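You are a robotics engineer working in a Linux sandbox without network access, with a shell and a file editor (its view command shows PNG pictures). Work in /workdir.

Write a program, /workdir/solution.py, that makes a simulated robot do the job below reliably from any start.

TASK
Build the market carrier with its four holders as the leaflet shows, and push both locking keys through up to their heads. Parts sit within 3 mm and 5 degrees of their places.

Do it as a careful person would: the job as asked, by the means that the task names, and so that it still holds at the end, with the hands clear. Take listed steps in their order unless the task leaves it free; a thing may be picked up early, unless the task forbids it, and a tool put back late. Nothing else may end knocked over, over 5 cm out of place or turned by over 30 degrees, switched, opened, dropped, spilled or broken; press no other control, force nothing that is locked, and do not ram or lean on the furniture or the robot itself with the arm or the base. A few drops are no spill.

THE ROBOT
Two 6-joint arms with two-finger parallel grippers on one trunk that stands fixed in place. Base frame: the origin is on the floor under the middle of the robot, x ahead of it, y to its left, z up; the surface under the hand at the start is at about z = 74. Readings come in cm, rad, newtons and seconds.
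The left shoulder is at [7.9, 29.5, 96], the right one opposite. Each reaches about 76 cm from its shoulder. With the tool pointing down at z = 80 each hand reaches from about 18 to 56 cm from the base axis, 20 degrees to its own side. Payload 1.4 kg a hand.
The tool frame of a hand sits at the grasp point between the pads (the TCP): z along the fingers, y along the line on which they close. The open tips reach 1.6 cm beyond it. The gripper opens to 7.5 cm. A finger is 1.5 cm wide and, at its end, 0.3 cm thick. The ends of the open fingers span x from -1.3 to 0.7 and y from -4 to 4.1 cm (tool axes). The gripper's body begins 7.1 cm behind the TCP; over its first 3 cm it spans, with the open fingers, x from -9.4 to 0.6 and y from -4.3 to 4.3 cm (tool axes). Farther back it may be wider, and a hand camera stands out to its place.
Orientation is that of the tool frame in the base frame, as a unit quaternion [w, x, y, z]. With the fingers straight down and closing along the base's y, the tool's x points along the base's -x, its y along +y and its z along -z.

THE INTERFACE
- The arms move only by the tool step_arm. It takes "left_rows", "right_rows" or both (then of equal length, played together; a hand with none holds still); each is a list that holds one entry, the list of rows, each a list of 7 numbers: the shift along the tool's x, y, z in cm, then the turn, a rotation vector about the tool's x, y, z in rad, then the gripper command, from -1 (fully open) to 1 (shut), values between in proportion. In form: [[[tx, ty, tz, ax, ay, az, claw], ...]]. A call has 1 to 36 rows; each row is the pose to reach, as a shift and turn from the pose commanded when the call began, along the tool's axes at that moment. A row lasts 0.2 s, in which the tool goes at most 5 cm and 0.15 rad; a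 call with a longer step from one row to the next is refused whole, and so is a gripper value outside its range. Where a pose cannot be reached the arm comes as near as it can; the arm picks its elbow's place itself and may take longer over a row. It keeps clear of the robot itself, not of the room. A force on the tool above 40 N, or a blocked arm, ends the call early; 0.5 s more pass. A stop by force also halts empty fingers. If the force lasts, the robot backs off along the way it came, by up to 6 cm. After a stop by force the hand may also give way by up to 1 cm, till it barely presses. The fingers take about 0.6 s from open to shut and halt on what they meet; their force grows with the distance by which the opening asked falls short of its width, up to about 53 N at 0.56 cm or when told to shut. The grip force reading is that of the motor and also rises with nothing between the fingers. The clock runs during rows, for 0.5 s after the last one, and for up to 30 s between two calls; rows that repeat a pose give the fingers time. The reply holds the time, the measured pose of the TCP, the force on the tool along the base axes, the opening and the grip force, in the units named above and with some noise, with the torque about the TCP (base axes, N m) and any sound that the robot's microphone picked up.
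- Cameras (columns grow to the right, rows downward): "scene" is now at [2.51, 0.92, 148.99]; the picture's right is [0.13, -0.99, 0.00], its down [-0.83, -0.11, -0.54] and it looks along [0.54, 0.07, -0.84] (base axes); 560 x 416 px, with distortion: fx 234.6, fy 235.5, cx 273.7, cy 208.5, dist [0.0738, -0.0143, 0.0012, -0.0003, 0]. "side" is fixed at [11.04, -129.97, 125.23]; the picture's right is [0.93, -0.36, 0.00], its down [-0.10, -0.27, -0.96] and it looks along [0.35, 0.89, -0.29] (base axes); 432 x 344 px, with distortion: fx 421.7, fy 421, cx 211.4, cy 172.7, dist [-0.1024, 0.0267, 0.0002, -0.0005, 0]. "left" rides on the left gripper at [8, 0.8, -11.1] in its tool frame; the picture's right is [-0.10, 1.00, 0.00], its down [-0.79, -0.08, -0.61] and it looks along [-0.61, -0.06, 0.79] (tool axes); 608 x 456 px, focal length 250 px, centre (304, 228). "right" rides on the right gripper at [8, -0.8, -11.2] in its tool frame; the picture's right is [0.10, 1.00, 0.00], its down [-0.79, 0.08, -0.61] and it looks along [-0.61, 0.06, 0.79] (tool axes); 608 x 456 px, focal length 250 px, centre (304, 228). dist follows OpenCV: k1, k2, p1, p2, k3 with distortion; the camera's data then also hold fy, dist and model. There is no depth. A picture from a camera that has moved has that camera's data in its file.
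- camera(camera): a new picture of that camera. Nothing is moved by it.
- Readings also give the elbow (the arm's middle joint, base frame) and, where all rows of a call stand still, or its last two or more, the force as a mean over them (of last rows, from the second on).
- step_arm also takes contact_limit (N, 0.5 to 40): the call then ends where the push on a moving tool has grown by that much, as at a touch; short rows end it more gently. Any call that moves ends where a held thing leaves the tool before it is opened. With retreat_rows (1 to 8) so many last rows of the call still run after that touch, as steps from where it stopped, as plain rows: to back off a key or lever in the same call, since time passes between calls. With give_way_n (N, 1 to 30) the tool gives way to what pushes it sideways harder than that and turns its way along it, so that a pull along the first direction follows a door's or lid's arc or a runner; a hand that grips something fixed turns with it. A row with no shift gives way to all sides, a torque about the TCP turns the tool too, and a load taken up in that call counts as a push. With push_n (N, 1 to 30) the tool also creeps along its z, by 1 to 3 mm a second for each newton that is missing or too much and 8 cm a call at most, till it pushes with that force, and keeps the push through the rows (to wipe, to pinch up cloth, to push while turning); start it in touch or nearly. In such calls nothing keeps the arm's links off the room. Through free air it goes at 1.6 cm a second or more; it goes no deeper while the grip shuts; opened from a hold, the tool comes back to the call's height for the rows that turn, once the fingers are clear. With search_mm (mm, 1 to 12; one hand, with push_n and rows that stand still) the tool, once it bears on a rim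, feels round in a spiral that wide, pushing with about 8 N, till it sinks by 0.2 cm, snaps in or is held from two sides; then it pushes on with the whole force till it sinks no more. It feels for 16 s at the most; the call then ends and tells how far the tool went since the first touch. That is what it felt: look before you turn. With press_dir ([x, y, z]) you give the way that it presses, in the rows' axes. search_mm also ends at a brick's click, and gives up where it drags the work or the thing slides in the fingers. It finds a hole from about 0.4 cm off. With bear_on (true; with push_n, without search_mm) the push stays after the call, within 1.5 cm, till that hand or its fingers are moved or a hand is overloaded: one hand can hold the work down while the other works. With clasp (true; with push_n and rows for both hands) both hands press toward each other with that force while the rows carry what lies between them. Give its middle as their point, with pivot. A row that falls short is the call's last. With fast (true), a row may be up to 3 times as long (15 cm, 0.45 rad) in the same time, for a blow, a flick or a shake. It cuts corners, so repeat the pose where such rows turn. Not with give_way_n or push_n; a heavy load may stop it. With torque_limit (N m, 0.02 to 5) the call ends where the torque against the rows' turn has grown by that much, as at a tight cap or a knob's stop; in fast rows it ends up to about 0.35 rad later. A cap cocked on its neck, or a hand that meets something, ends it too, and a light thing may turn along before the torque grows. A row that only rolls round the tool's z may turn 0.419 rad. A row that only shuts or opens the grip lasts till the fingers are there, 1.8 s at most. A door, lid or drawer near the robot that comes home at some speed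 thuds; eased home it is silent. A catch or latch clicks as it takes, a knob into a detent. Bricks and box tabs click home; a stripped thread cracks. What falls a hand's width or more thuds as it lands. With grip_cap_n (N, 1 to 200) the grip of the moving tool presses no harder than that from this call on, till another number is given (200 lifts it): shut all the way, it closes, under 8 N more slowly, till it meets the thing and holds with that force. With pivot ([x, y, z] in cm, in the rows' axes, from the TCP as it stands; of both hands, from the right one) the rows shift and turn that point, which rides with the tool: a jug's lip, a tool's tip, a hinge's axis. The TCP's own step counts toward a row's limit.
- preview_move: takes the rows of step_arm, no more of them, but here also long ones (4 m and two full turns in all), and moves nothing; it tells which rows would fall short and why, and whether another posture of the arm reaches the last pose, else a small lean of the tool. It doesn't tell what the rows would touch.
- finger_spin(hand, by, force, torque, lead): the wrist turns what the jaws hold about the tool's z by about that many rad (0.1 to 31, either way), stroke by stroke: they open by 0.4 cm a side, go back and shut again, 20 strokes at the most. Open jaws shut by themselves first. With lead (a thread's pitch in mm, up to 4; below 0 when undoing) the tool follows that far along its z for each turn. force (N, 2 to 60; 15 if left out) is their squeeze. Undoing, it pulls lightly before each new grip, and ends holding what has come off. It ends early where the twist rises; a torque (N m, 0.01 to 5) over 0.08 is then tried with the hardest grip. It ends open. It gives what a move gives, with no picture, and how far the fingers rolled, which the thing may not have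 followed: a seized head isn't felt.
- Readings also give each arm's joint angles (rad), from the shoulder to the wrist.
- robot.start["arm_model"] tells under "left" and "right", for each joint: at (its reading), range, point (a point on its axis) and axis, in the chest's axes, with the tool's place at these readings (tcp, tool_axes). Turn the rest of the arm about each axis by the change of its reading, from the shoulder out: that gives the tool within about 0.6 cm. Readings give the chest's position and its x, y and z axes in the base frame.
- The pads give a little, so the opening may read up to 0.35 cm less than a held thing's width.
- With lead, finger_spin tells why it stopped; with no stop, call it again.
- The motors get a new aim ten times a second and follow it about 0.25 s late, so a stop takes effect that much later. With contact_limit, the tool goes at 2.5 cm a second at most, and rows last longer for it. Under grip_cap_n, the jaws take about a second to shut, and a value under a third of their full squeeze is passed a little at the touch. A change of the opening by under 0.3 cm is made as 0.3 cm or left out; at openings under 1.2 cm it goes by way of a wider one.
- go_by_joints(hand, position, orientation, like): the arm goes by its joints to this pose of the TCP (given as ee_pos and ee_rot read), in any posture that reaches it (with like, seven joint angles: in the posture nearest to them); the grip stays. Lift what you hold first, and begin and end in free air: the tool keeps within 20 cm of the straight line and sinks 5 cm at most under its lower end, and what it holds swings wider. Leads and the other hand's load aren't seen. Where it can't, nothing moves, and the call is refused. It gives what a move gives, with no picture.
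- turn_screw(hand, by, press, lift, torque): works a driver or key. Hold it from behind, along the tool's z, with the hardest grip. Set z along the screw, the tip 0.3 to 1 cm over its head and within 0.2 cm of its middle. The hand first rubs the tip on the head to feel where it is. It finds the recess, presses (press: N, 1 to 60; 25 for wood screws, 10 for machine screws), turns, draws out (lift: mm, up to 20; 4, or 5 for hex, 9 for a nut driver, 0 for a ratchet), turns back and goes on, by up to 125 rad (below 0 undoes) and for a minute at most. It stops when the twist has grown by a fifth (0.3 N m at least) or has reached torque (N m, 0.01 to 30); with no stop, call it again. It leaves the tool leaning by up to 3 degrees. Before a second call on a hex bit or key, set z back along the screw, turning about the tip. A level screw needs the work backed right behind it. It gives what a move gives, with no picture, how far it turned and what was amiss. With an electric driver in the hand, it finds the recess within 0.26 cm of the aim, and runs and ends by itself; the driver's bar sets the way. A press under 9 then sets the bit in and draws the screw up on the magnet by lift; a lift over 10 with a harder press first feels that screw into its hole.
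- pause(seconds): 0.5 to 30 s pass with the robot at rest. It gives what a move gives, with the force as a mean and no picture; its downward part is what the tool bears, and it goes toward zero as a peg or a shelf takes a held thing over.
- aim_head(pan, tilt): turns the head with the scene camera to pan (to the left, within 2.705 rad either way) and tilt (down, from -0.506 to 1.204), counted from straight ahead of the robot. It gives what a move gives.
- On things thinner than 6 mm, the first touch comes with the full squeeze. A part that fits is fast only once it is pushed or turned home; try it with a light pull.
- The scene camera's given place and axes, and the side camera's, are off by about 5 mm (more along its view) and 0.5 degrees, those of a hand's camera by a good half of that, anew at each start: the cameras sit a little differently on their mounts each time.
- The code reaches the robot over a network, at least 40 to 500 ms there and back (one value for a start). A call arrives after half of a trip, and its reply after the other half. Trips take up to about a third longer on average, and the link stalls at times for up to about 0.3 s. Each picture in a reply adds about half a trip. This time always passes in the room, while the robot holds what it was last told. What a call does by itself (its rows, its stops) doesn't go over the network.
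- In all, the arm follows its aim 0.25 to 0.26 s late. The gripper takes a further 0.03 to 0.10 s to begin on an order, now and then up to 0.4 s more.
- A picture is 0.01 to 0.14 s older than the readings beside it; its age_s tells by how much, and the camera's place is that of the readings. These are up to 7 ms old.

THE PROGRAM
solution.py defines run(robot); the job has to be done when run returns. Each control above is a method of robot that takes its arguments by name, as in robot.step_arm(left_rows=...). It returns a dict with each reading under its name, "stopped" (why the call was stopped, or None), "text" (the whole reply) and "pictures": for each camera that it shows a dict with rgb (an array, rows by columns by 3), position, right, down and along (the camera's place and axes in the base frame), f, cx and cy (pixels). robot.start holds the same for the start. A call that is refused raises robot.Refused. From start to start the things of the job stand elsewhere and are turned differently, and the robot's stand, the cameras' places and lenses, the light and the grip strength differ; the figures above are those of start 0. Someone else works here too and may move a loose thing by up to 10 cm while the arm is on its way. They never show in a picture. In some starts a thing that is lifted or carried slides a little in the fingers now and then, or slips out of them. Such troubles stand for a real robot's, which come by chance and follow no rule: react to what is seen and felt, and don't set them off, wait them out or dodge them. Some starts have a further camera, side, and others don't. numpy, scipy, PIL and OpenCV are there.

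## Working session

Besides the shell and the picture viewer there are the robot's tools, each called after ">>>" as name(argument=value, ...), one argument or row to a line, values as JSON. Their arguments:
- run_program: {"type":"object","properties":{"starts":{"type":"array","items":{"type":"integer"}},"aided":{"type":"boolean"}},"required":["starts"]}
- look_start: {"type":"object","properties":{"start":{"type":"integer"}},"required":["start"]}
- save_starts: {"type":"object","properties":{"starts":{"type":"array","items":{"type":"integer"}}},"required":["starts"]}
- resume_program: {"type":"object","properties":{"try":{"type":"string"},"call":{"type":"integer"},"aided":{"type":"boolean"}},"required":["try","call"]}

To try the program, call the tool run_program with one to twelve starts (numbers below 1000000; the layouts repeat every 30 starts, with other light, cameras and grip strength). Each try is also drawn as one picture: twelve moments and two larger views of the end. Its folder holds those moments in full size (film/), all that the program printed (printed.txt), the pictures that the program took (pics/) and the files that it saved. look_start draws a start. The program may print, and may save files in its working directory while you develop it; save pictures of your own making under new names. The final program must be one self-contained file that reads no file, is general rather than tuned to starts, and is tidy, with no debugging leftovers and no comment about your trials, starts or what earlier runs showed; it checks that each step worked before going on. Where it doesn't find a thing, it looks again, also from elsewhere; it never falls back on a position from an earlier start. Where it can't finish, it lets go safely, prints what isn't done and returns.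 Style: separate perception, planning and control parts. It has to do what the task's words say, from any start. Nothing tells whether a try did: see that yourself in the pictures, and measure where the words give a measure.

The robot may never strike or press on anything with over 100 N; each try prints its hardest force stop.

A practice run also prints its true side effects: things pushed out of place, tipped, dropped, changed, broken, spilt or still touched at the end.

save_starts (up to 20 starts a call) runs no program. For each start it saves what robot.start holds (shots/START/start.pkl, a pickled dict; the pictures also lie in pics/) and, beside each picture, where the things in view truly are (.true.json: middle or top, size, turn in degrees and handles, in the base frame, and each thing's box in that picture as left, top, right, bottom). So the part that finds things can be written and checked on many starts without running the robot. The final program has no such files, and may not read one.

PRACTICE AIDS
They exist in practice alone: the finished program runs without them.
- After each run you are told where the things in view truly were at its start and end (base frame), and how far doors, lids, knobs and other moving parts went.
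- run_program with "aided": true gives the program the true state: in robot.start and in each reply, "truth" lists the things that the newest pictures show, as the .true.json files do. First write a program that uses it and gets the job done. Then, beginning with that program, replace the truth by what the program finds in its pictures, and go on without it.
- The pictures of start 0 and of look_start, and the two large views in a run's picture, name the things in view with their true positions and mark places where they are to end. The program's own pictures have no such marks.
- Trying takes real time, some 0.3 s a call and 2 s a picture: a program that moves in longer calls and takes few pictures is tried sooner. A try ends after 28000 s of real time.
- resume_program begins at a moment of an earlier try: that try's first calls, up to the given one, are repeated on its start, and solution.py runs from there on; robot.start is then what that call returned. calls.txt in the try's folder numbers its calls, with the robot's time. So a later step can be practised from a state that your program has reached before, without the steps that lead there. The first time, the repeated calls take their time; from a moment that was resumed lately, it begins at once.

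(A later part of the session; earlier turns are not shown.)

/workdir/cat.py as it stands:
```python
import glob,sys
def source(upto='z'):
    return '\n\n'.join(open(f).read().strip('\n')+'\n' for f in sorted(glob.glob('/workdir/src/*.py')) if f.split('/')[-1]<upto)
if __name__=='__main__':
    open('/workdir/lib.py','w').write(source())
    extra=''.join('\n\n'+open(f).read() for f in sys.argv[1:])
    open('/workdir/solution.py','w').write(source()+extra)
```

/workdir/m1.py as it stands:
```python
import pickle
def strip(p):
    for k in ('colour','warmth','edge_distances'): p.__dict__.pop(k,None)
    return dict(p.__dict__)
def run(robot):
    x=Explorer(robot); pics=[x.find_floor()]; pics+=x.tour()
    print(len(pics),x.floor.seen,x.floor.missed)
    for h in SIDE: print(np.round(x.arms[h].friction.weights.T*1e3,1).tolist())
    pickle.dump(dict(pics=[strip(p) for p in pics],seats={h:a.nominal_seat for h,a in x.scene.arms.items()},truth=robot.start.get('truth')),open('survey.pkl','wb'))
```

```bash
cd /workdir && cat src/d2_finder.py src/e0_collision.py src/e1_grasps.py
```

```text
# ======================================================================================
# Perception: finding parts whose places aren't known
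# ======================================================================================

class Outlook:
    """A picture made ready for a search: how deep it sees, and where it shows nothing but table."""

    CELL, FAR = 4, 160.0

    def __init__(self, scene, picture):
        self.picture, self.pose = picture, picture.pose
        self.screens = [s for group in scene.screens(picture).values() for s in group]
        grid = np.stack(np.meshgrid(*[np.arange(self.CELL / 2, n + self.CELL / 2, self.CELL) for n in picture.size]), -1)
        self.ends = apply(self.pose, picture.rays(grid) * self.FAR)
        self.depth = np.full(grid.shape[:2], self.FAR)
        self.cover(scene.robot_screens(picture))
        robot = cv2.dilate(np.uint8(self.depth < self.FAR), np.ones((3, 3)))
        robot = np.kron(robot, np.ones((self.CELL, self.CELL)))[:picture.size[1], :picture.size[0]] > 0
        self.bareness = cv2.distanceTransform(np.uint8((picture.warmth < 0.045) & ~robot), cv2.DIST_L2, 3)
        self.cover([(t.shape, scene.pose(t, picture.postures), 0.1) for t in scene.known()])

    def cover(self, screens):
        for solid, T, margin in screens:
            back = inverse(T)
            entry = solid.entry(apply(back, self.pose[:3, 3]), apply(back, self.ends), margin)
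            self.depth = np.minimum(self.depth, entry.reshape(self.depth.shape) * self.FAR)

    def locate(self, points):
        """Pixels and depths of points in the base frame, and whether the picture has them in sight."""
        back = np.float32(inverse(self.pose))
        local = (np.float32(points).reshape(-1, 3) @ back[:3, :3].T + back[:3, 3]).reshape(points.shape)
        pixels = self.picture.project(local)
        framed = self.picture.within(pixels) & (local[..., 2] > 3)
        rows, columns = self.picture.cells(pixels)
        return pixels, local[..., 2], framed, framed & (local[..., 2] < self.depth[rows // self.CELL, columns // self.CELL])


@functools.cache
def template(shape):
    """Some edge points of a shape, directions to see it from, and which points show from each."""
    chosen = spread_out(shape.edges, int(30 + 6 * shape.radius))
    sides = unit(np.random.default_rng(0).normal(size=(2000, 3)))
    sides = sides[spread_out(sides, 120)]
    shown = np.array([np.isinf(shape.entry(shape.middle + 60 * side, shape.edges[chosen])) for side in sides])
    return shape.edges[chosen], shape.directions[chosen], sides, shown


class Finder:
    """Searches some pictures for parts: by colour first, then by edges, then by a close fit."""

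    STEP = 0.6

    def __init__(self, scene, pictures, bounds):
        self.scene = scene
        self.outlooks = [Outlook(scene, picture) for picture in pictures]
        self.grid = np.stack(np.meshgrid(*[np.arange(a, b, self.STEP) for a, b in bounds], [0.0], indexing="ij"), -1)[:, :, 0]
        self.layers = {}

    def admit(self, thing):
        """A thing that has just been found hides what is behind it."""
        screens = [(thing.shape, self.scene.pose(thing), -0.01)]
        for outlook in self.outlooks:
            outlook.cover(screens)
            outlook.screens += screens
        self.layers = {}

    def layer(self, height):
        """For the grid at about this height: the share of pictures that show unexplained wood; -inf where none can be."""
        index = round(height / self.STEP)
        if index not in self.layers:
            points = self.grid + UP * index * self.STEP
            framed, against, shown, support = np.zeros((4, *self.grid.shape[:2]))
            for outlook in self.outlooks:
                pixels, deep, inside, in_sight = outlook.locate(points)
                cells = outlook.picture.cells(pixels)
                framed += inside
                against += inside & (outlook.bareness[cells] > 1 + 0.7 * outlook.picture.focal[0] / np.maximum(deep, 3))
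                shown += in_sight
                support += in_sight * np.clip((outlook.picture.warmth[cells] - 0.04) / 0.1, 0, 1)
            possible = against <= framed // 6
            for thing in self.scene.known():
                local = apply(inverse(self.scene.pose(thing)), points[possible])
                possible[possible] = ((local < thing.shape.low + 0.5) | (local > thing.shape.high - 0.5)).any(1)
            self.layers[index] = np.where(possible, support / (shown + 0.5), -np.inf)
        return self.layers[index]

    def candidates(self, shape, rest, level):
        """Poses of the resting shape that the pictures' colours allow."""
        middle = apply(rest, shape.middle)
        rest = shift(-middle[0], -middle[1], level) @ rest
        reach = np.linalg.norm(apply(rest, shape.corners)[:, :2], axis=1).max()
        sweep = np.pi if len(shape.twins) > 1 and abs(rest[2, 2]) > 0.99 else 2 * np.pi
        border, (rows, columns) = int(reach / self.STEP) + 2, self.grid.shape[:2]
        layers = [np.pad(self.layer(z), border, constant_values=-np.inf) for z in apply(rest, shape.inner)[:, 2]]
        poses, merits = [], []
        for T in turn(2, np.linspace(0, sweep, int(sweep * reach / 0.8) + 1, endpoint=False)) @ rest:
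            offsets = np.round(apply(T, shape.inner)[:, :2] / self.STEP).astype(int) + border
            merit = sum(layer[i:i + rows, j:j + columns] for layer, (i, j) in zip(layers, offsets)) / len(layers)
            poses.append(turn(2, np.zeros((merit > 0.3).sum()), self.grid[merit > 0.3]) @ T)
            merits.append(merit[merit > 0.3])
        return np.vstack(poses)[np.argsort(-np.concatenate(merits))[:15000]]

    def likeness(self, shape, poses, every):
        points, directions, sides, shown = template(shape)
        out = np.zeros(len(poses))
        for i in range(0, len(poses), 2000):
            T = poses[i:i + 2000]
            here, beyond = apply(T, points[::every]), apply(T, (points + 0.1 * directions)[::every])
            for outlook in self.outlooks:
                pixels, deep, _, in_sight = outlook.locate(here)
                tangents = outlook.locate(beyond)[0] - pixels
                side = (apply(inverse(T), outlook.pose[:3, 3]) - shape.middle) @ sides.T
                near = outlook.picture.nearness(pixels, tangents, 2.0)
                out[i:i + 2000] += ((near - 0.35) * in_sight * shown[side.argmax(1), ::every]).sum(1)
        return out

    def fit(self, shape, T, spreads):
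        """The close fit of the shape near T, with these spreads along the base's axes: (pose, fit)."""
        sights = [s for o in self.outlooks for s in [Sight(o.picture, o.pose, shape, T, o.screens)] if len(s) >= 6]
        if not sights:
            return T, None
        rows = adjoint(inverse(T) @ shift(*apply(T, shape.middle))) * spreads
        fit = Fit(sights, rows @ rows.T, self.scene.rng)
        return T @ from_vector(fit.motion), fit

    def overlaps(self, shape, T):
        return any(t.shape.distance(apply(inverse(self.scene.pose(t)) @ T, shape.inner)).min() < -0.15
                   for t in self.scene.known())

    def find(self, shape, rests, level=TABLE_TOP):
        """Yields poses at which the pictures show the shape, the clearest first; admit each before the next."""
        poses = np.vstack([self.candidates(shape, rest, level) for rest in rests])
        poses = poses[np.argsort(-self.likeness(shape, poses, 3))[:1500]]
        while len(poses):
            merit = self.likeness(shape, poses, 1)
            ranked, found = poses[np.argsort(-merit)[:(merit > 0).sum()]], []
            for _ in range(6):
                if len(ranked):
                    T, fit = self.fit(shape, ranked[0], np.array([0.35, 0.35, 0.08, 0.01, 0.01, 0.5 / shape.radius]))
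                    if fit and fit.count >= 30 and fit.share > 0.55 and fit.bare < 0.15 and not self.overlaps(shape, T):
                        found.append((fit.hits - 0.5 * fit.count, T))
                    ranked = ranked[mismatch(shape, ranked, ranked[0]) > 1.3]
            if not found:
                return
            T = max(found, key=lambda item: item[0])[1]
            yield T
            poses = poses[np.linalg.norm(apply(poses, shape.middle) - apply(T, shape.middle), axis=1) > 1.5]


def mismatch(shape, poses, T):
    """How far the shape's corners at the pose(s) lie from those at T or at its twin."""
    corners = cuboid(*np.c_[shape.low, shape.high])
    return np.min([np.linalg.norm(apply(poses, corners) - apply(T @ twin, corners), axis=-1).max(-1)
                   for twin in shape.twins], 0)
# ======================================================================================
# Planning: clearances and paths
# ======================================================================================

class Obstacles:
    """Oriented boxes, and the gaps that moving spheres keep from them."""

    def __init__(self, boxes):
        self.to_box = inverse(np.array([T for T, _ in boxes])).astype(np.float32)
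        self.half = np.array([half for _, half in boxes], np.float32)

    def gaps(self, T, spheres, reach=4.0):
        """Least gap, at most reach, of spheres that ride on each of the poses T (n, 4, 4)."""
        T, spheres = T.astype(np.float32), spheres.astype(np.float32)
        middle = (spheres[:, :3].min(0) + spheres[:, :3].max(0)) / 2
        extent = (np.linalg.norm(spheres[:, :3] - middle, axis=1) + spheres[:, 3]).max()
        local = np.abs(apply(self.to_box, apply(T, middle)))
        box, at = np.nonzero(np.linalg.norm(np.maximum(local - self.half[:, None], 0), axis=2) < extent + reach)
        out = np.full(len(T), reach)
        for i in range(0, len(box), 2000):
            b, a = box[i:i + 2000], at[i:i + 2000]
            rel = self.to_box[b] @ T[a]
            over = np.abs(rel[:, :3, :3] @ spheres[:, :3].T + rel[:, :3, 3:]) - self.half[b][:, :, None]
            gap = np.sqrt((np.maximum(over, 0) ** 2).sum(1)) + np.minimum(over.max(1), 0) - spheres[:, 3]
            np.minimum.at(out, a, gap.min(1))
        return out


def grown(spheres, by):
    return spheres + (0, 0, 0, by)


class Space:
    """The room that one arm has to move in, with its fingers' gap and what it carries."""

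    PALM_MARGIN, LIMB_MARGIN, ROBOT_MARGIN = 0.4, 0.8, 1.2

    def __init__(self, model, boxes, robot_boxes, gap, load=None):
        self.model = model
        self.things = Obstacles(boxes)
        self.robot = Obstacles(robot_boxes)
        hand = hand_spheres(gap)
        self.fingers = hand[:2 * len(FINGER)]
        self.fingers[self.fingers[:, 2] < -4, 3] += self.PALM_MARGIN / 2
        self.load = load

    def hand_gaps(self, tools, reach=4.0):
        """Gaps of the hand alone at tool poses (n, 4, 4)."""
        return np.minimum(self.things.gaps(tools, self.fingers, reach),
                          self.things.gaps(tools, grown(PALM, self.PALM_MARGIN), reach))

    def body_gaps(self, links, reach=4.0):
        """Gaps of the arm's limbs to the things, and of the whole arm to the robot."""
        gaps = [self.things.gaps(T, grown(s, self.LIMB_MARGIN), reach) for T, s in zip(links, LIMB_SPHERES)]
        outer = LIMB_SPHERES[1:] + [np.vstack([PALM, self.fingers[::4]])]
        gaps += [self.robot.gaps(T, grown(s, self.ROBOT_MARGIN), reach) for T, s in zip(links[1:], outer)]
        own_arm = Obstacles(LIMB_BOXES[0])
        gaps.append(own_arm.gaps(inverse(links[0]) @ links[3], grown(outer[-1], 0.5), reach))
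        return np.min(gaps, 0)

    def gaps(self, q, reach=4.0, with_load=True):
        """Least gap of arm, hand and load at motor angles (n, 6); negative where out of reach."""
        q = np.atleast_2d(q)
        out = np.full(len(q), -1.0)
        valid = limit_margin(q) > 0
        if valid.any():
            links = self.model.links(q[valid])
            gaps = [self.hand_gaps(links[3], reach), self.body_gaps(links, reach)]
            if with_load and self.load is not None:
                gaps += [self.things.gaps(links[3], self.load, reach), self.robot.gaps(links[3], self.load, reach)]
                gaps += [Obstacles(b).gaps(inverse(T) @ links[3], self.load, reach)
                         for T, b in zip(links[:2], LIMB_BOXES)]
            out[valid] = np.min(gaps, 0)
        return out


def between(a, b, step):
    return np.linspace(a, b, int(travel(a, b) / step) + 2)


def find_path(space, start, goal, rng, margin=2.2, tries=500):
    """Postures from start to goal joined by clear straight joint moves, or None.

    The gap asked for grows from what either end has up to the margin.
    """
    end_gaps = np.minimum(space.gaps(np.array([start, goal])), margin) - 0.15

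    def clear_part(a, b):
        q = between(a, b, 1.6)
        wanted = np.minimum(margin, np.minimum(end_gaps[0] + 0.12 * travel(start, q),
                                               end_gaps[1] + 0.12 * travel(goal, q)))
        bad = np.flatnonzero((space.gaps(q, margin + 0.1) < wanted) | (limit_margin(q) <= 0))
        bad = bad[bad > 0]
        return (q[bad[0] - 1], False) if len(bad) else (b, True)

    def grow(tree, target, limit):
        near = int(np.argmin(travel(np.array([q for q, _ in tree]), target)))
        origin = tree[near][0]
        aim = origin + (target - origin) * min(1.0, limit / max(travel(origin, target), 1e-6))
        reached, whole = clear_part(origin, aim)
        if whole or travel(origin, reached) > 1.0:
            tree.append((reached, near))
            return reached, whole
        return None, False

    def branch(tree):
        out, i = [], len(tree) - 1
        while i is not None:
            out.append(tree[i][0])
            i = tree[i][1]
        return out

    if clear_part(start, goal)[1]:
        return [start, goal]
    trees = [(start, None)], [(goal, None)]
    raised = np.array([0, -0.3, -0.1, -0.1, 0, 0])
    for n in range(tries):
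        a, b = trees[n % 2], trees[1 - n % 2]
        middle = start + (goal - start) * rng.uniform(-0.1, 1.1) + raised
        target = np.clip(middle + rng.normal(size=6) * (0.25 + n / 300), Q_LOW + 0.05, Q_HIGH - 0.05)
        new, _ = grow(a, target, 22.0)
        if new is not None and grow(b, new, np.inf)[1]:
            path = branch(trees[0])[::-1] + branch(trees[1])[1:]
            break
    else:
        return None
    for _ in range(30):
        i, j = np.sort(rng.integers(0, len(path) - 1, 2))
        a = path[i] + (path[i + 1] - path[i]) * rng.uniform()
        b = path[j] + (path[j + 1] - path[j]) * rng.uniform()
        if j > i and clear_part(a, b)[1]:
            path = path[:i + 1] + [a, b] + path[j + 1:]
    short = [path[0]]
    while len(path) > 1:
        k = next((k for k in range(len(path) - 1, 1, -1) if clear_part(path[0], path[k])[1]), 1)
        path = path[k:]
        short.append(path[0])
    return short


# ======================================================================================
# Planning: ways to hold the parts
# ======================================================================================

PAD_MIDDLE = np.array([-0.25, 0.0, 0.8])
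X_AXIS, Y_AXIS = np.eye(3)[:2]


class Grasps:
    """Tool poses in a part's frame, with the width that the fingers meet and a cost for each."""

    def __init__(self, shape, pinches):
        """Each pinch is (point between the pads, closing direction, width, cost)."""
        poses, widths, costs = [], [], []
        rolls = turn(1, np.arange(24) * np.pi / 12) @ shift(*-PAD_MIDDLE)
        for (point, direction, width, cost), way in itertools.product(pinches, (-1, 1)):
            y = way * unit(direction)
            x = unit(np.cross(y, X_AXIS if abs(y[2]) > 0.9 else UP))
            tools = pose(np.c_[x, y, np.cross(x, y)], point) @ rolls
            spheres = hand_spheres(width + 0.3)[::2]
            gaps = shape.distance(apply(tools, spheres[:, :3]).reshape(-1, 3)).reshape(len(tools), -1) - spheres[:, 3]
            clear = (gaps.min(1) > 0.05) & (gaps[:, -len(PALM) // 2:].min(1) > 0.8)
            poses += list(tools[clear])
            widths += [width] * clear.sum()
            costs += [cost] * clear.sum()
        self.poses, self.widths, self.costs = np.array(poses), np.array(widths), np.array(costs)


def holder_pinches():
    out = []
    for axis, side, along in itertools.product((0, 1), (-1, 1), (-0.7, 0, 0.7)):
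        point, normal = np.array([along, along, 13.2]), np.array([0, 0, -(0.081, 0.061)[axis]])
        point[axis], normal[axis] = side * (holder_half(13.2)[axis] - 0.355), side
        out.append((point, normal, 0.71, 0.15 * abs(along)))
    return out


@functools.cache
def grasps(shape):
    return Grasps(shape, {
        FLOOR: [((u, side * 10.31, 2.05), Y_AXIS, 0.97, 0.3 * abs(u)) for u in (-4, -2, 0, 2, 4) for side in (-1, 1)],
        BLOCK: [((0, 0, z), axis, width, cost + 2 * (z - 2.1)) for z in (2.1, 2.45)
                for axis, width, cost in ((Y_AXIS, 4.4, 0), (X_AXIS, 5.3, 0.1))] + [((0, 0, 1.6), UP, 3.2, 1)],
        LONG: [((k * x, 0, z), Y_AXIS, 0.75, 0.1 * x + cost) for k in (-1, 1) for x in (1.6, 3, 5, 7, 9)
               for z, cost in ((3.7, 0), (1.2, 0.5))] + [((x, 0, 2.4), UP, 4.8, 1) for x in (-6, -2, 2, 6)],
        CROSS: [((x, 0, z), Y_AXIS, 0.74, 0.1 * abs(x) + cost) for x in (-6.5, -4.5, -2.6, 2.6, 4.5, 6.5)
                for z, cost in ((3.0, 0), (1.0, 0.5))] + [((x, 0, 2.0), UP, 4.0, 1) for x in (-6, -2, 2, 6)],
        HOLDER: holder_pinches(),
        UPRIGHT: [((0, y, z), axis, width, 0.05 * abs(z - 13) + cost) for z in (6, 9, 12, 15, 17.8)
                  for y, axis, width, cost in ((0, Y_AXIS, 4.6, 0), (0, X_AXIS, 1.4, 0), (-1.2, X_AXIS, 1.4, 0.1),
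                                               (1.2, X_AXIS, 1.4, 0.1))]
                 + [((0, 0, 20.6), Y_AXIS, 2.0, 0.6), ((0, 0, 20.0), X_AXIS, 1.4, 0.6)],
        BAR: [((x, 0, z), Y_AXIS, 3.4, 0.12 * abs(x) + z - 1.1) for x in np.arange(-8, 9, 2) for z in (1.1, 1.35)]
             + [((x, 0, 0.8), UP, 1.6, 1) for x in (-8, -5, 5, 8)],
        KEY: [((x, 0, z), Y_AXIS, 1.6, z - 1.1) for x in (-1.0, -1.4) for z in (1.1, 1.4)]
             + [((-1.0, 0, 0.9), UP, 1.8, 1), ((1.6, 0, 0.4), Y_AXIS, 0.8, 1.5), ((1.6, 0, 0.4), UP, 0.8, 1.5)],
        CARD: [((x, 0, z), Y_AXIS, 0.2, 0.2 * abs(x) + 0.2 * (z - 2.8)) for x in (-1.8, 0, 1.8) for z in (2.8, 3.9)]
              + [((0, 0, 2.5), UP, 5.0, 2), ((0, 0, 2.5), X_AXIS, 6.0, 2)],
    }[shape])
```

```bash
cd /workdir && cat src/e2_planner.py src/f0_arm.py src/g0_survey.py; cat off.py; cat fake.py
```

```text
# ======================================================================================
# Planning: where to look from, how to hold a part, and where to put it by
# ======================================================================================

PARKED = np.array([0, -0.6, 1.9, 0.7, np.pi / 2, 0])


def surroundings(middle):
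    """The table with this middle, and the walls and the shelf that stand just beyond its edges."""
    (near, right), (far, left) = middle - TABLE_HALF, middle + TABLE_HALF
    return [span(near, far, right, left, 60, TABLE_TOP), span(-40, far + 20, left + 1, left + 20, 0, 200),
            span(far + 1, far + 20, right, left, 0, 200), span(middle[0] - 9, far, right - 30, right - 3, 0, 200)]


def timed(space, path):
    """Postures along the path, one to a row: slow at its ends, at its corners and where it is tight."""
    q = np.vstack([path[0]] + [between(a, b, 0.5)[1:] for a, b in zip(path, path[1:])])
    along = np.r_[0, np.cumsum(travel(q[:-1], q[1:]))]
    speed = np.interp(along, along[::4], np.clip(0.7 + 1.2 * space.gaps(q[::4]), 1.0, 5.0))
    for corner in path:
        speed[travel(q, corner).argmin()] = 1.5
    speed[[0, -1]] = 1.0
    speed = np.sqrt((speed ** 2 + 2.0 * np.abs(along[:, None] - along)).min(1))
    time = np.r_[0, np.cumsum(np.diff(along) / speed[1:])]
    rows = np.linspace(0, time[-1], int(time[-1]) + 2)[1:]
    return np.transpose([np.interp(rows, time, column) for column in q.T])


class Planner:
    def __init__(self, scene):
        self.scene, self.rng = scene, np.random.default_rng(2)
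        self.room = [span(14, 110, -70, 70, 60, TABLE_TOP), span(0, 110, 48, 70, 0, 200), span(35, 110, -70, -49, 0, 200)]
        self.unexplored = [span(14, 110, -70, 70, 60, 100.5)]

    def boxes(self, without=()):
        """The room, and the things that aren't in a hand or left out."""
        return self.room + self.unexplored + [
            (self.scene.pose(thing) @ T, half) for thing in self.scene.known()
            if thing not in without and thing.parent not in SIDE for T, half in thing.shape.boxes]

    def held(self, hand):
        return next((thing for thing in self.scene.known() if thing.parent == hand), None)

    def space(self, hand, gap, without=(), other_q=None):
        """The room for one arm and its load, with the other arm as it stands or at other_q."""
        other = OTHER[hand]
        links = self.scene.arms[other].links(self.scene.postures[other][0] if other_q is None else other_q)
        robot = TRUNK + [(link @ T, half) for link, boxes in zip(links, LIMB_BOXES) for T, half in boxes]
        load, beside = self.held(hand), self.held(other)
        if beside is not None and beside not in without:
            robot += [(links[3] @ beside.local @ T, half) for T, half in beside.shape.boxes]
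        spheres = load and np.c_[apply(load.local, load.shape.spheres[:, :3]), load.shape.spheres[:, 3]]
        return Space(self.scene.arms[hand], self.boxes(without), robot, gap, spheres)

    def viewpoints(self, hand, target, side, distance, scatter=0.2):
        """Clear postures whose camera sees the target from about that side and distance, the best first."""
        count, model = 1500, self.scene.arms[hand]
        sides = unit(unit(side) + scatter * self.rng.normal(size=(count, 3)))
        distances = distance * self.rng.uniform(0.85, 1.3, count)
        rays = unit(self.rng.uniform((-0.45, -0.55, 1), (0.45, -0.25, 1), (count, 3)))
        aiming = unit(rays - sides) * np.pi
        cameras = (from_vector(np.c_[target + sides * distances[:, None], aiming])
                   @ from_vector(np.c_[0 * rays, rays * self.rng.uniform(-np.pi, np.pi, (count, 1))]))
        q = model.solve(cameras @ inverse(model.seat()))
        margins = limit_margin(q)
        costs = 4 * (1 - sides @ unit(side)) + distances / distance - np.minimum(margins, 0.4)
        chosen = np.flatnonzero(margins > 0.12)
        chosen = chosen[np.argsort(costs[chosen])[:300]]
        if not len(chosen):
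            return q[:0]
        gaps = self.space(hand, self.scene.postures[hand][2]).gaps(q[chosen], 2.5)
        costs = costs[chosen] - 0.3 * gaps + travel(q[chosen], self.scene.postures[hand][0]) / 300
        return q[chosen[np.argsort(costs)[gaps[np.argsort(costs)] > 1.2]]]
# ======================================================================================
# Control: driving the arms
# ======================================================================================

class Trouble(Exception):
    """A move or a step did not work out; the message says which."""


def read_pose(reply, hand):
    w, x, y, z = reply[hand + "_ee_rot"]
    return pose(Rotation.from_quat([x, y, z, w]).as_matrix(), reply[hand + "_ee_pos"])


class Friction:
    """How far each joint comes to rest short of its command, learned from the moves so far."""

    def __init__(self):
        self.weights = 1e-3 * np.array([(5.5, 0, 0), (4, 2, 0), (10, 1, -0.7), (14, 0, 0), (15, 0, 0), (13, 0, 0)])
        self.covariance = np.tile(np.diag(np.array([5e-3, 1e-3, 0.7e-3]) ** 2), (6, 1, 1))

    @staticmethod
    def features(q, way):
        torques = gravity_torques(q)
        return np.stack([way, way * np.abs(torques), torques], -1)

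    def lag(self, q, way):
        return (self.features(q, way) * self.weights).sum(-1)

    def learn(self, q, way, lag):
        features = self.features(q, way) * (np.abs(way) > 0.95)[:, None]
        reach = np.einsum("jab,jb->ja", self.covariance, features)
        gain = reach / ((reach * features).sum(1) + 4.5e-3 ** 2)[:, None]
        self.weights += gain * np.clip(lag - self.lag(q, way), -0.015, 0.015)[:, None]
        self.covariance -= gain[:, :, None] * reach[:, None]


class Arm:
    """One arm. It is commanded in motor angles, which go to the robot as rows of tool poses."""

    def __init__(self, rig, hand, reply):
        self.rig, self.hand, self.side = rig, hand, SIDE[hand]
        self.aim = read_pose(reply, hand)
        self.q, self.drive = joint_angles(self.side, self.aim), np.zeros(6)
        self.friction = Friction()
        self.read(reply)
        self.opening = self.gap

    def read(self, reply):
        self.reading = read_pose(reply, self.hand)
        q = joint_angles(self.side, self.reading)
        self.drive = np.clip(self.drive + np.where(np.abs(q - self.q) > 0.0015, (q - self.q) / 0.0025, 0), -1, 1)
        self.q, self.gap = q, reply[self.hand + "_finger_gap"]
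        self.force = np.array(reply[self.hand + "_contact_force"])

    @property
    def model(self):
        return self.rig.scene.arms[self.hand]

    @property
    def command(self):
        return joint_angles(self.side, self.aim)

    def tool(self):
        return self.model.tool(self.q, self.drive)

    def play(self, postures, **options):
        """Command these motor angles, one to a row. Returns whether all rows ran."""
        poses = [self.aim]
        for T in link_poses(self.side, np.clip(postures, Q_LOW + 0.01, Q_HIGH - 0.01))[3]:
            distance, angle = separation(poses[-1], T)
            count = int(max(distance / 4.8, angle / 0.145)) + 1
            poses += list(blend(poses[-1], T, np.arange(1, count + 1) / count))
        claw = np.clip(1 - 2 * self.opening / FULL_GAP, -1, 1)
        for first in range(1, len(poses), 36):
            batch = np.array(poses[first:first + 36])
            rows = np.c_[to_vector(inverse(self.aim) @ batch), np.full(len(batch), claw)]
            reply = self.rig.robot.step_arm(**{self.hand + "_rows": [rows.tolist()]}, **options)
            self.aim = batch[-1]
            self.rig.note(reply)
            if reply["stopped"] or any("out of reach" in key for key in reply):
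                self.aim = self.reading
                return False
        return True

    def follow(self, postures, **options):
        """Pass through these motor angles, leading each joint by its friction, and come to rest."""
        steps = np.diff(np.vstack([self.q, postures]), axis=0)
        ways = np.tanh(steps / 0.0012)
        commands = postures + self.friction.lag(postures, ways)
        start = self.q
        if not self.play(np.vstack([commands, commands[-1:]]), **options):
            raise Trouble(f"the {self.hand} arm was stopped on its way")
        self.drive = np.where(np.abs(ways[-1]) > 0.95, np.sign(ways[-1]), self.drive)
        if travel(start, self.q) > 10:
            self.friction.learn(self.q, ways[-1], self.command - self.q)
        self.rig.note()

    def set_opening(self, opening, **options):
        self.opening = opening
        self.play([self.command] * 4, **options)


class Rig:
    """The robot, and what its cameras have told about the scene."""

    def __init__(self, robot):
        self.robot = robot
        start = robot.start
        self.arms = {hand: Arm(self, hand, start) for hand in SIDE}
        seats = {hand: inverse(arm.reading) @ Picture(hand, start["pictures"][hand], None).given
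                 for hand, arm in self.arms.items()}
        self.scene = Scene(seats, self.postures())

    def postures(self):
        return {hand: (arm.q, arm.drive, arm.gap) for hand, arm in self.arms.items()}

    def note(self, reply=None):
        for arm in self.arms.values():
            if reply is not None:
                arm.read(reply)
        self.scene.moved(self.postures())

    def photo(self, camera):
        return Picture(camera, self.robot.camera(camera=camera)["pictures"][camera], self.postures())
# ======================================================================================
# The job: moving about and getting to know the table
# ======================================================================================

LOOSE_KIT = [("holder", HOLDER, 4), ("upright", UPRIGHT, 2), ("handle bar", BAR, 1),
             ("seat block", BLOCK, 4), ("locking key", KEY, 2)]
NAMES = {LONG: "long divider", CROSS: "cross divider", CARD: "stall card", RACK: "rack", FLOOR: "carrier floor",
         **{shape: name for name, shape, _ in LOOSE_KIT}}


class Explorer:
    """Moves the arms through free air and looks at things."""

    def __init__(self, robot):
        self.rig = Rig(robot)
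        self.scene, self.arms = self.rig.scene, self.rig.arms
        self.planner = Planner(self.scene)
        self.floor, self.rack = (self.scene.add(NAMES[shape], shape) for shape in (FLOOR, RACK))
        self.racked = [self.scene.add(NAMES[shape], shape) for shape, _ in RACK_LOAD]
        for name, shape, count in LOOSE_KIT:
            for _ in range(count):
                self.scene.add(name, shape)
        self.table = None

    def go(self, hand, q, without=()):
        """Take the arm to these motor angles on a clear path."""
        arm = self.arms[hand]
        space = self.planner.space(hand, max(arm.gap, arm.opening), without)
        path = find_path(space, arm.q, q, self.planner.rng)
        if path is None:
            raise Trouble(f"no clear path for the {hand} arm")
        arm.follow(timed(space, path))

    def park(self, hand):
        if travel(self.arms[hand].q, PARKED) > 3:
            self.go(hand, PARKED)

    def look(self, camera):
        picture = self.rig.photo(camera)
        self.scene.observe(picture)
        return picture

    def look_from(self, hand, target, side, distance):
        """A picture of the target from about that side, or None where the camera can't get there."""
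        for scatter in (0.15, 0.4):
            for q in self.planner.viewpoints(hand, np.asarray(target, float), side, distance, scatter)[:2]:
                with contextlib.suppress(Trouble):
                    self.go(hand, q)
                    return self.look(hand)
        return None

    def find_floor(self):
        for hand, arm in self.arms.items():
            arm.follow(np.linspace(arm.q, arm.q - (0, 0.4, 0, 0, 0, 0), 9)[1:])
            arm.opening = 0
        for hand in SIDE:
            self.park(hand)
        for pan, tilt in ((0, 0.95), (0.15, 0.85), (-0.15, 1.05)):
            self.rig.note(self.rig.robot.aim_head(pan=pan, tilt=tilt))
            picture = self.rig.photo("scene")
            for T in Finder(self.scene, [picture], ((15, 90), (-45, 45))).find(FLOOR, FLOOR.rests):
                self.scene.put(self.floor, None, FLOOR.at_rest(T, TABLE_TOP), lying(1.0, 0.03))
                self.scene.observe(picture)
                return picture
        raise Trouble("the carrier floor is nowhere to be seen")

    def tour(self):
        """Pictures from high above: of the floor from several sides, then of the table's ends."""
        middle, pictures = self.scene.pose(self.floor)[:3, 3], []
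        for hand, side in SIDE.items():
            for offset, way, distance in [((0, 0), (-0.2, 0.3), 42), ((-5, 0), (-0.7, 0), 42), ((-10, 8), (0.2, 0.3), 40),
                                          ((-12, 30), (0.3, -0.3), 42), ((5, 30), (-0.6, -0.4), 44),
                                          ((12, 38), (-0.3, -0.1), 40), ((-18, 35), (0, 0), 40)]:
                target = middle + (offset[0], side * offset[1], 0)
                pictures.append(self.look_from(hand, target, (way[0], side * way[1], 1), distance))
            self.park(hand)
        return [picture for picture in pictures if picture is not None]
import pickle,time,sys,json
from lib import *
from mont import mont
np.set_printoptions(suppress=True,linewidth=170,precision=2)
def q2R(q): return Rotation.from_quat([q[1],q[2],q[3],q[0]]).as_matrix()
def flat(x,y,yaw,z=74): return turn(2,np.radians(yaw),(x,y,z))
def rd(r,h): return pose(q2R(r[h+'_ee_rot']),r[h+'_ee_pos'])
def postures(r,cmd=None):
    out={}
    for h in SIDE:
        q=joint_angles(SIDE[h],rd(r,h)); d=np.tanh((joint_angles(SIDE[h],cmd[h])-q)/.003) if cmd else np.zeros(6)
        out[h]=(q,d,r[h+'_finger_gap'])
    return out
def seats(st): return {h:inverse(rd(st,h))@Picture(h,st['pictures'][h],None).given for h in SIDE}
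def overlay(sc,pic,s=2,things=None,gamma=.75):
    im=cv2.resize(pic.rgb[:,:,::-1],None,fx=s,fy=s,interpolation=cv2.INTER_CUBIC); im=np.uint8(255*(im/255)**gamma); scr=sc.screens(pic)
    for t in things or sc.known():
        si=sc.sight(pic,t,scr)
        for u in si.traced(EYE)[0]: cv2.circle(im,tuple(np.int32(((u+.5)*s-.5)*16)),8*s,(0,255,0) if not t.missed else (255,0,255),-1,cv2.LINE_AA,4)
    return im
def desc(T): return '%s %s'%(T[:3,3].round(2),np.degrees(Rotation.from_matrix(T[:3,:3]).as_euler('xyz')).round(1))
# kinematic stand-in: plays the rows exactly
exec(open('solution.py').read())
class Fake:
    def __init__(s):
        s.start=pickle.load(open('shots/2/start.pkl','rb')); s.r=dict(s.start); s.n=0; s.rows=0
    def step_arm(s,**k):
        r=dict(s.r); r['stopped']=None
        for h in SIDE:
            if h+'_rows' in k:
                T=pose(q2R(r[h+'_ee_rot']),r[h+'_ee_pos']); s.c=getattr(s,'c',{}); T=s.c.get(h,T)@from_vector(k[h+'_rows'][0][-1]); s.c[h]=T; s.rows+=len(k[h+'_rows'][0])
                q=joint_angles(SIDE[h],pose(q2R(r[h+'_ee_rot']),r[h+'_ee_pos']))
                T0=T@inverse(from_vector(k[h+'_rows'][0][-1]))
                for row in k[h+'_rows'][0]:
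                    c=joint_angles(SIDE[h],T0@from_vector(row)); q=np.clip(q,c-FRIC,c+FRIC)
                T=link_poses(SIDE[h],q)[3]
                q=Rotation.from_matrix(T[:3,:3]).as_quat(); r[h+'_ee_rot']=[q[3],*q[:3]]; r[h+'_ee_pos']=T[:3,3]
        s.r=r; s.n+=1; return r
    def camera(s,camera): return {'pictures':{camera:None}}
    def pause(s,seconds): return s.r
f=Fake(); t=time.time(); run(f); print(f.n,f.rows,time.time()-t)
```

```bash
cd /workdir && python3 cat.py m1.py && python3 -c "import solution" && echo ok
```

```text
ok
```

>>> run_program(
  starts=[2],
  aided=true,
)

```text
start 2: the program ran to its end; ended at 111 s after 38 calls; force stops 0; side effects: none; picture: runs/013_start2/film.png
truly, at the start (base frame, cm): carrier floor middle [41.5, 7.9, 74.9], turned -93.0 degrees; long divider middle [37.8, -13.1, 77.4], turned 0.0 degrees; long divider middle [37.8, -17.3, 77.4], turned 0.0 degrees; long divider middle [37.8, -21.5, 77.4], turned 0.0 degrees; cross divider middle [37.8, -25.7, 77.0], turned 0.0 degrees; carrier upright middle [54.5, -29.1, 85.3], turned 101.0 degrees; locking key middle [19.0, 14.1, 74.9], turned -51.0 degrees; carrier upright middle [50.9, -40.3, 85.3], turned -132.0 degrees; locking key middle [19.3, 22.3, 74.9], turned 97.0 degrees; handle bar middle [25.6, 6.5, 74.8], turned -90.0 degrees; stall card middle [23.0, -19.4, 77.9], turned -90.0 degrees; seat block middle [69.3, 42.9, 75.6], turned -99.0 degrees; market holder middle [37.4, 44.7, 81.9], turned 11.0 degrees; seat block middle [26.5, 27.8, 75.6], turned -94.0 degrees; market holder middle [36.7, 29.1, 81.9], turned 0.0 degrees; seat block middle [25.5, 47.7, 75.6], turned 55.0 degrees
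truly, at the end (base frame, cm): carrier floor middle [41.5, 7.9, 74.9], turned -93.0 degrees; long divider middle [37.8, -13.1, 77.4], turned 0.0 degrees; long divider middle [37.8, -17.3, 77.4], turned 0.0 degrees; long divider middle [37.8, -21.5, 77.4], turned 0.0 degrees; cross divider middle [37.8, -25.7, 77.0], turned 0.0 degrees; carrier upright middle [54.5, -29.1, 85.3], turned 101.0 degrees; locking key middle [19.0, 14.1, 74.9], turned -51.0 degrees; carrier upright middle [50.9, -40.3, 85.3], turned -132.0 degrees; locking key middle [19.3, 22.3, 74.9], turned 97.0 degrees; handle bar middle [25.6, 6.5, 74.8], turned -90.0 degrees; stall card middle [23.0, -19.4, 77.9], turned -90.0 degrees; seat block middle [69.3, 42.9, 75.6], turned -99.0 degrees; market holder middle [37.4, 44.7, 81.9], turned 11.0 degrees; seat block middle [26.5, 27.8, 75.6], turned -94.0 degrees; market holder middle [36.7, 29.1, 81.9], turned 0.0 degrees; seat block middle [25.5, 47.7, 75.6], turned 55.0 degrees
15 13 0
[[8.7, 6.9, 10.3, 14.4, 14.6, 10.8], [0.0, 2.0, 1.1, 0.6, 0.1, 0.0], [0.0, -0.1, -0.7, -0.4, -0.0, 0.0]]
[[7.3, 3.9, 10.6, 15.1, 15.0, 11.6], [0.0, 1.9, 1.1, 0.9, -0.1, 0.0], [0.0, -0.3, -0.4, -0.5, 0.0, 0.0]]
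```

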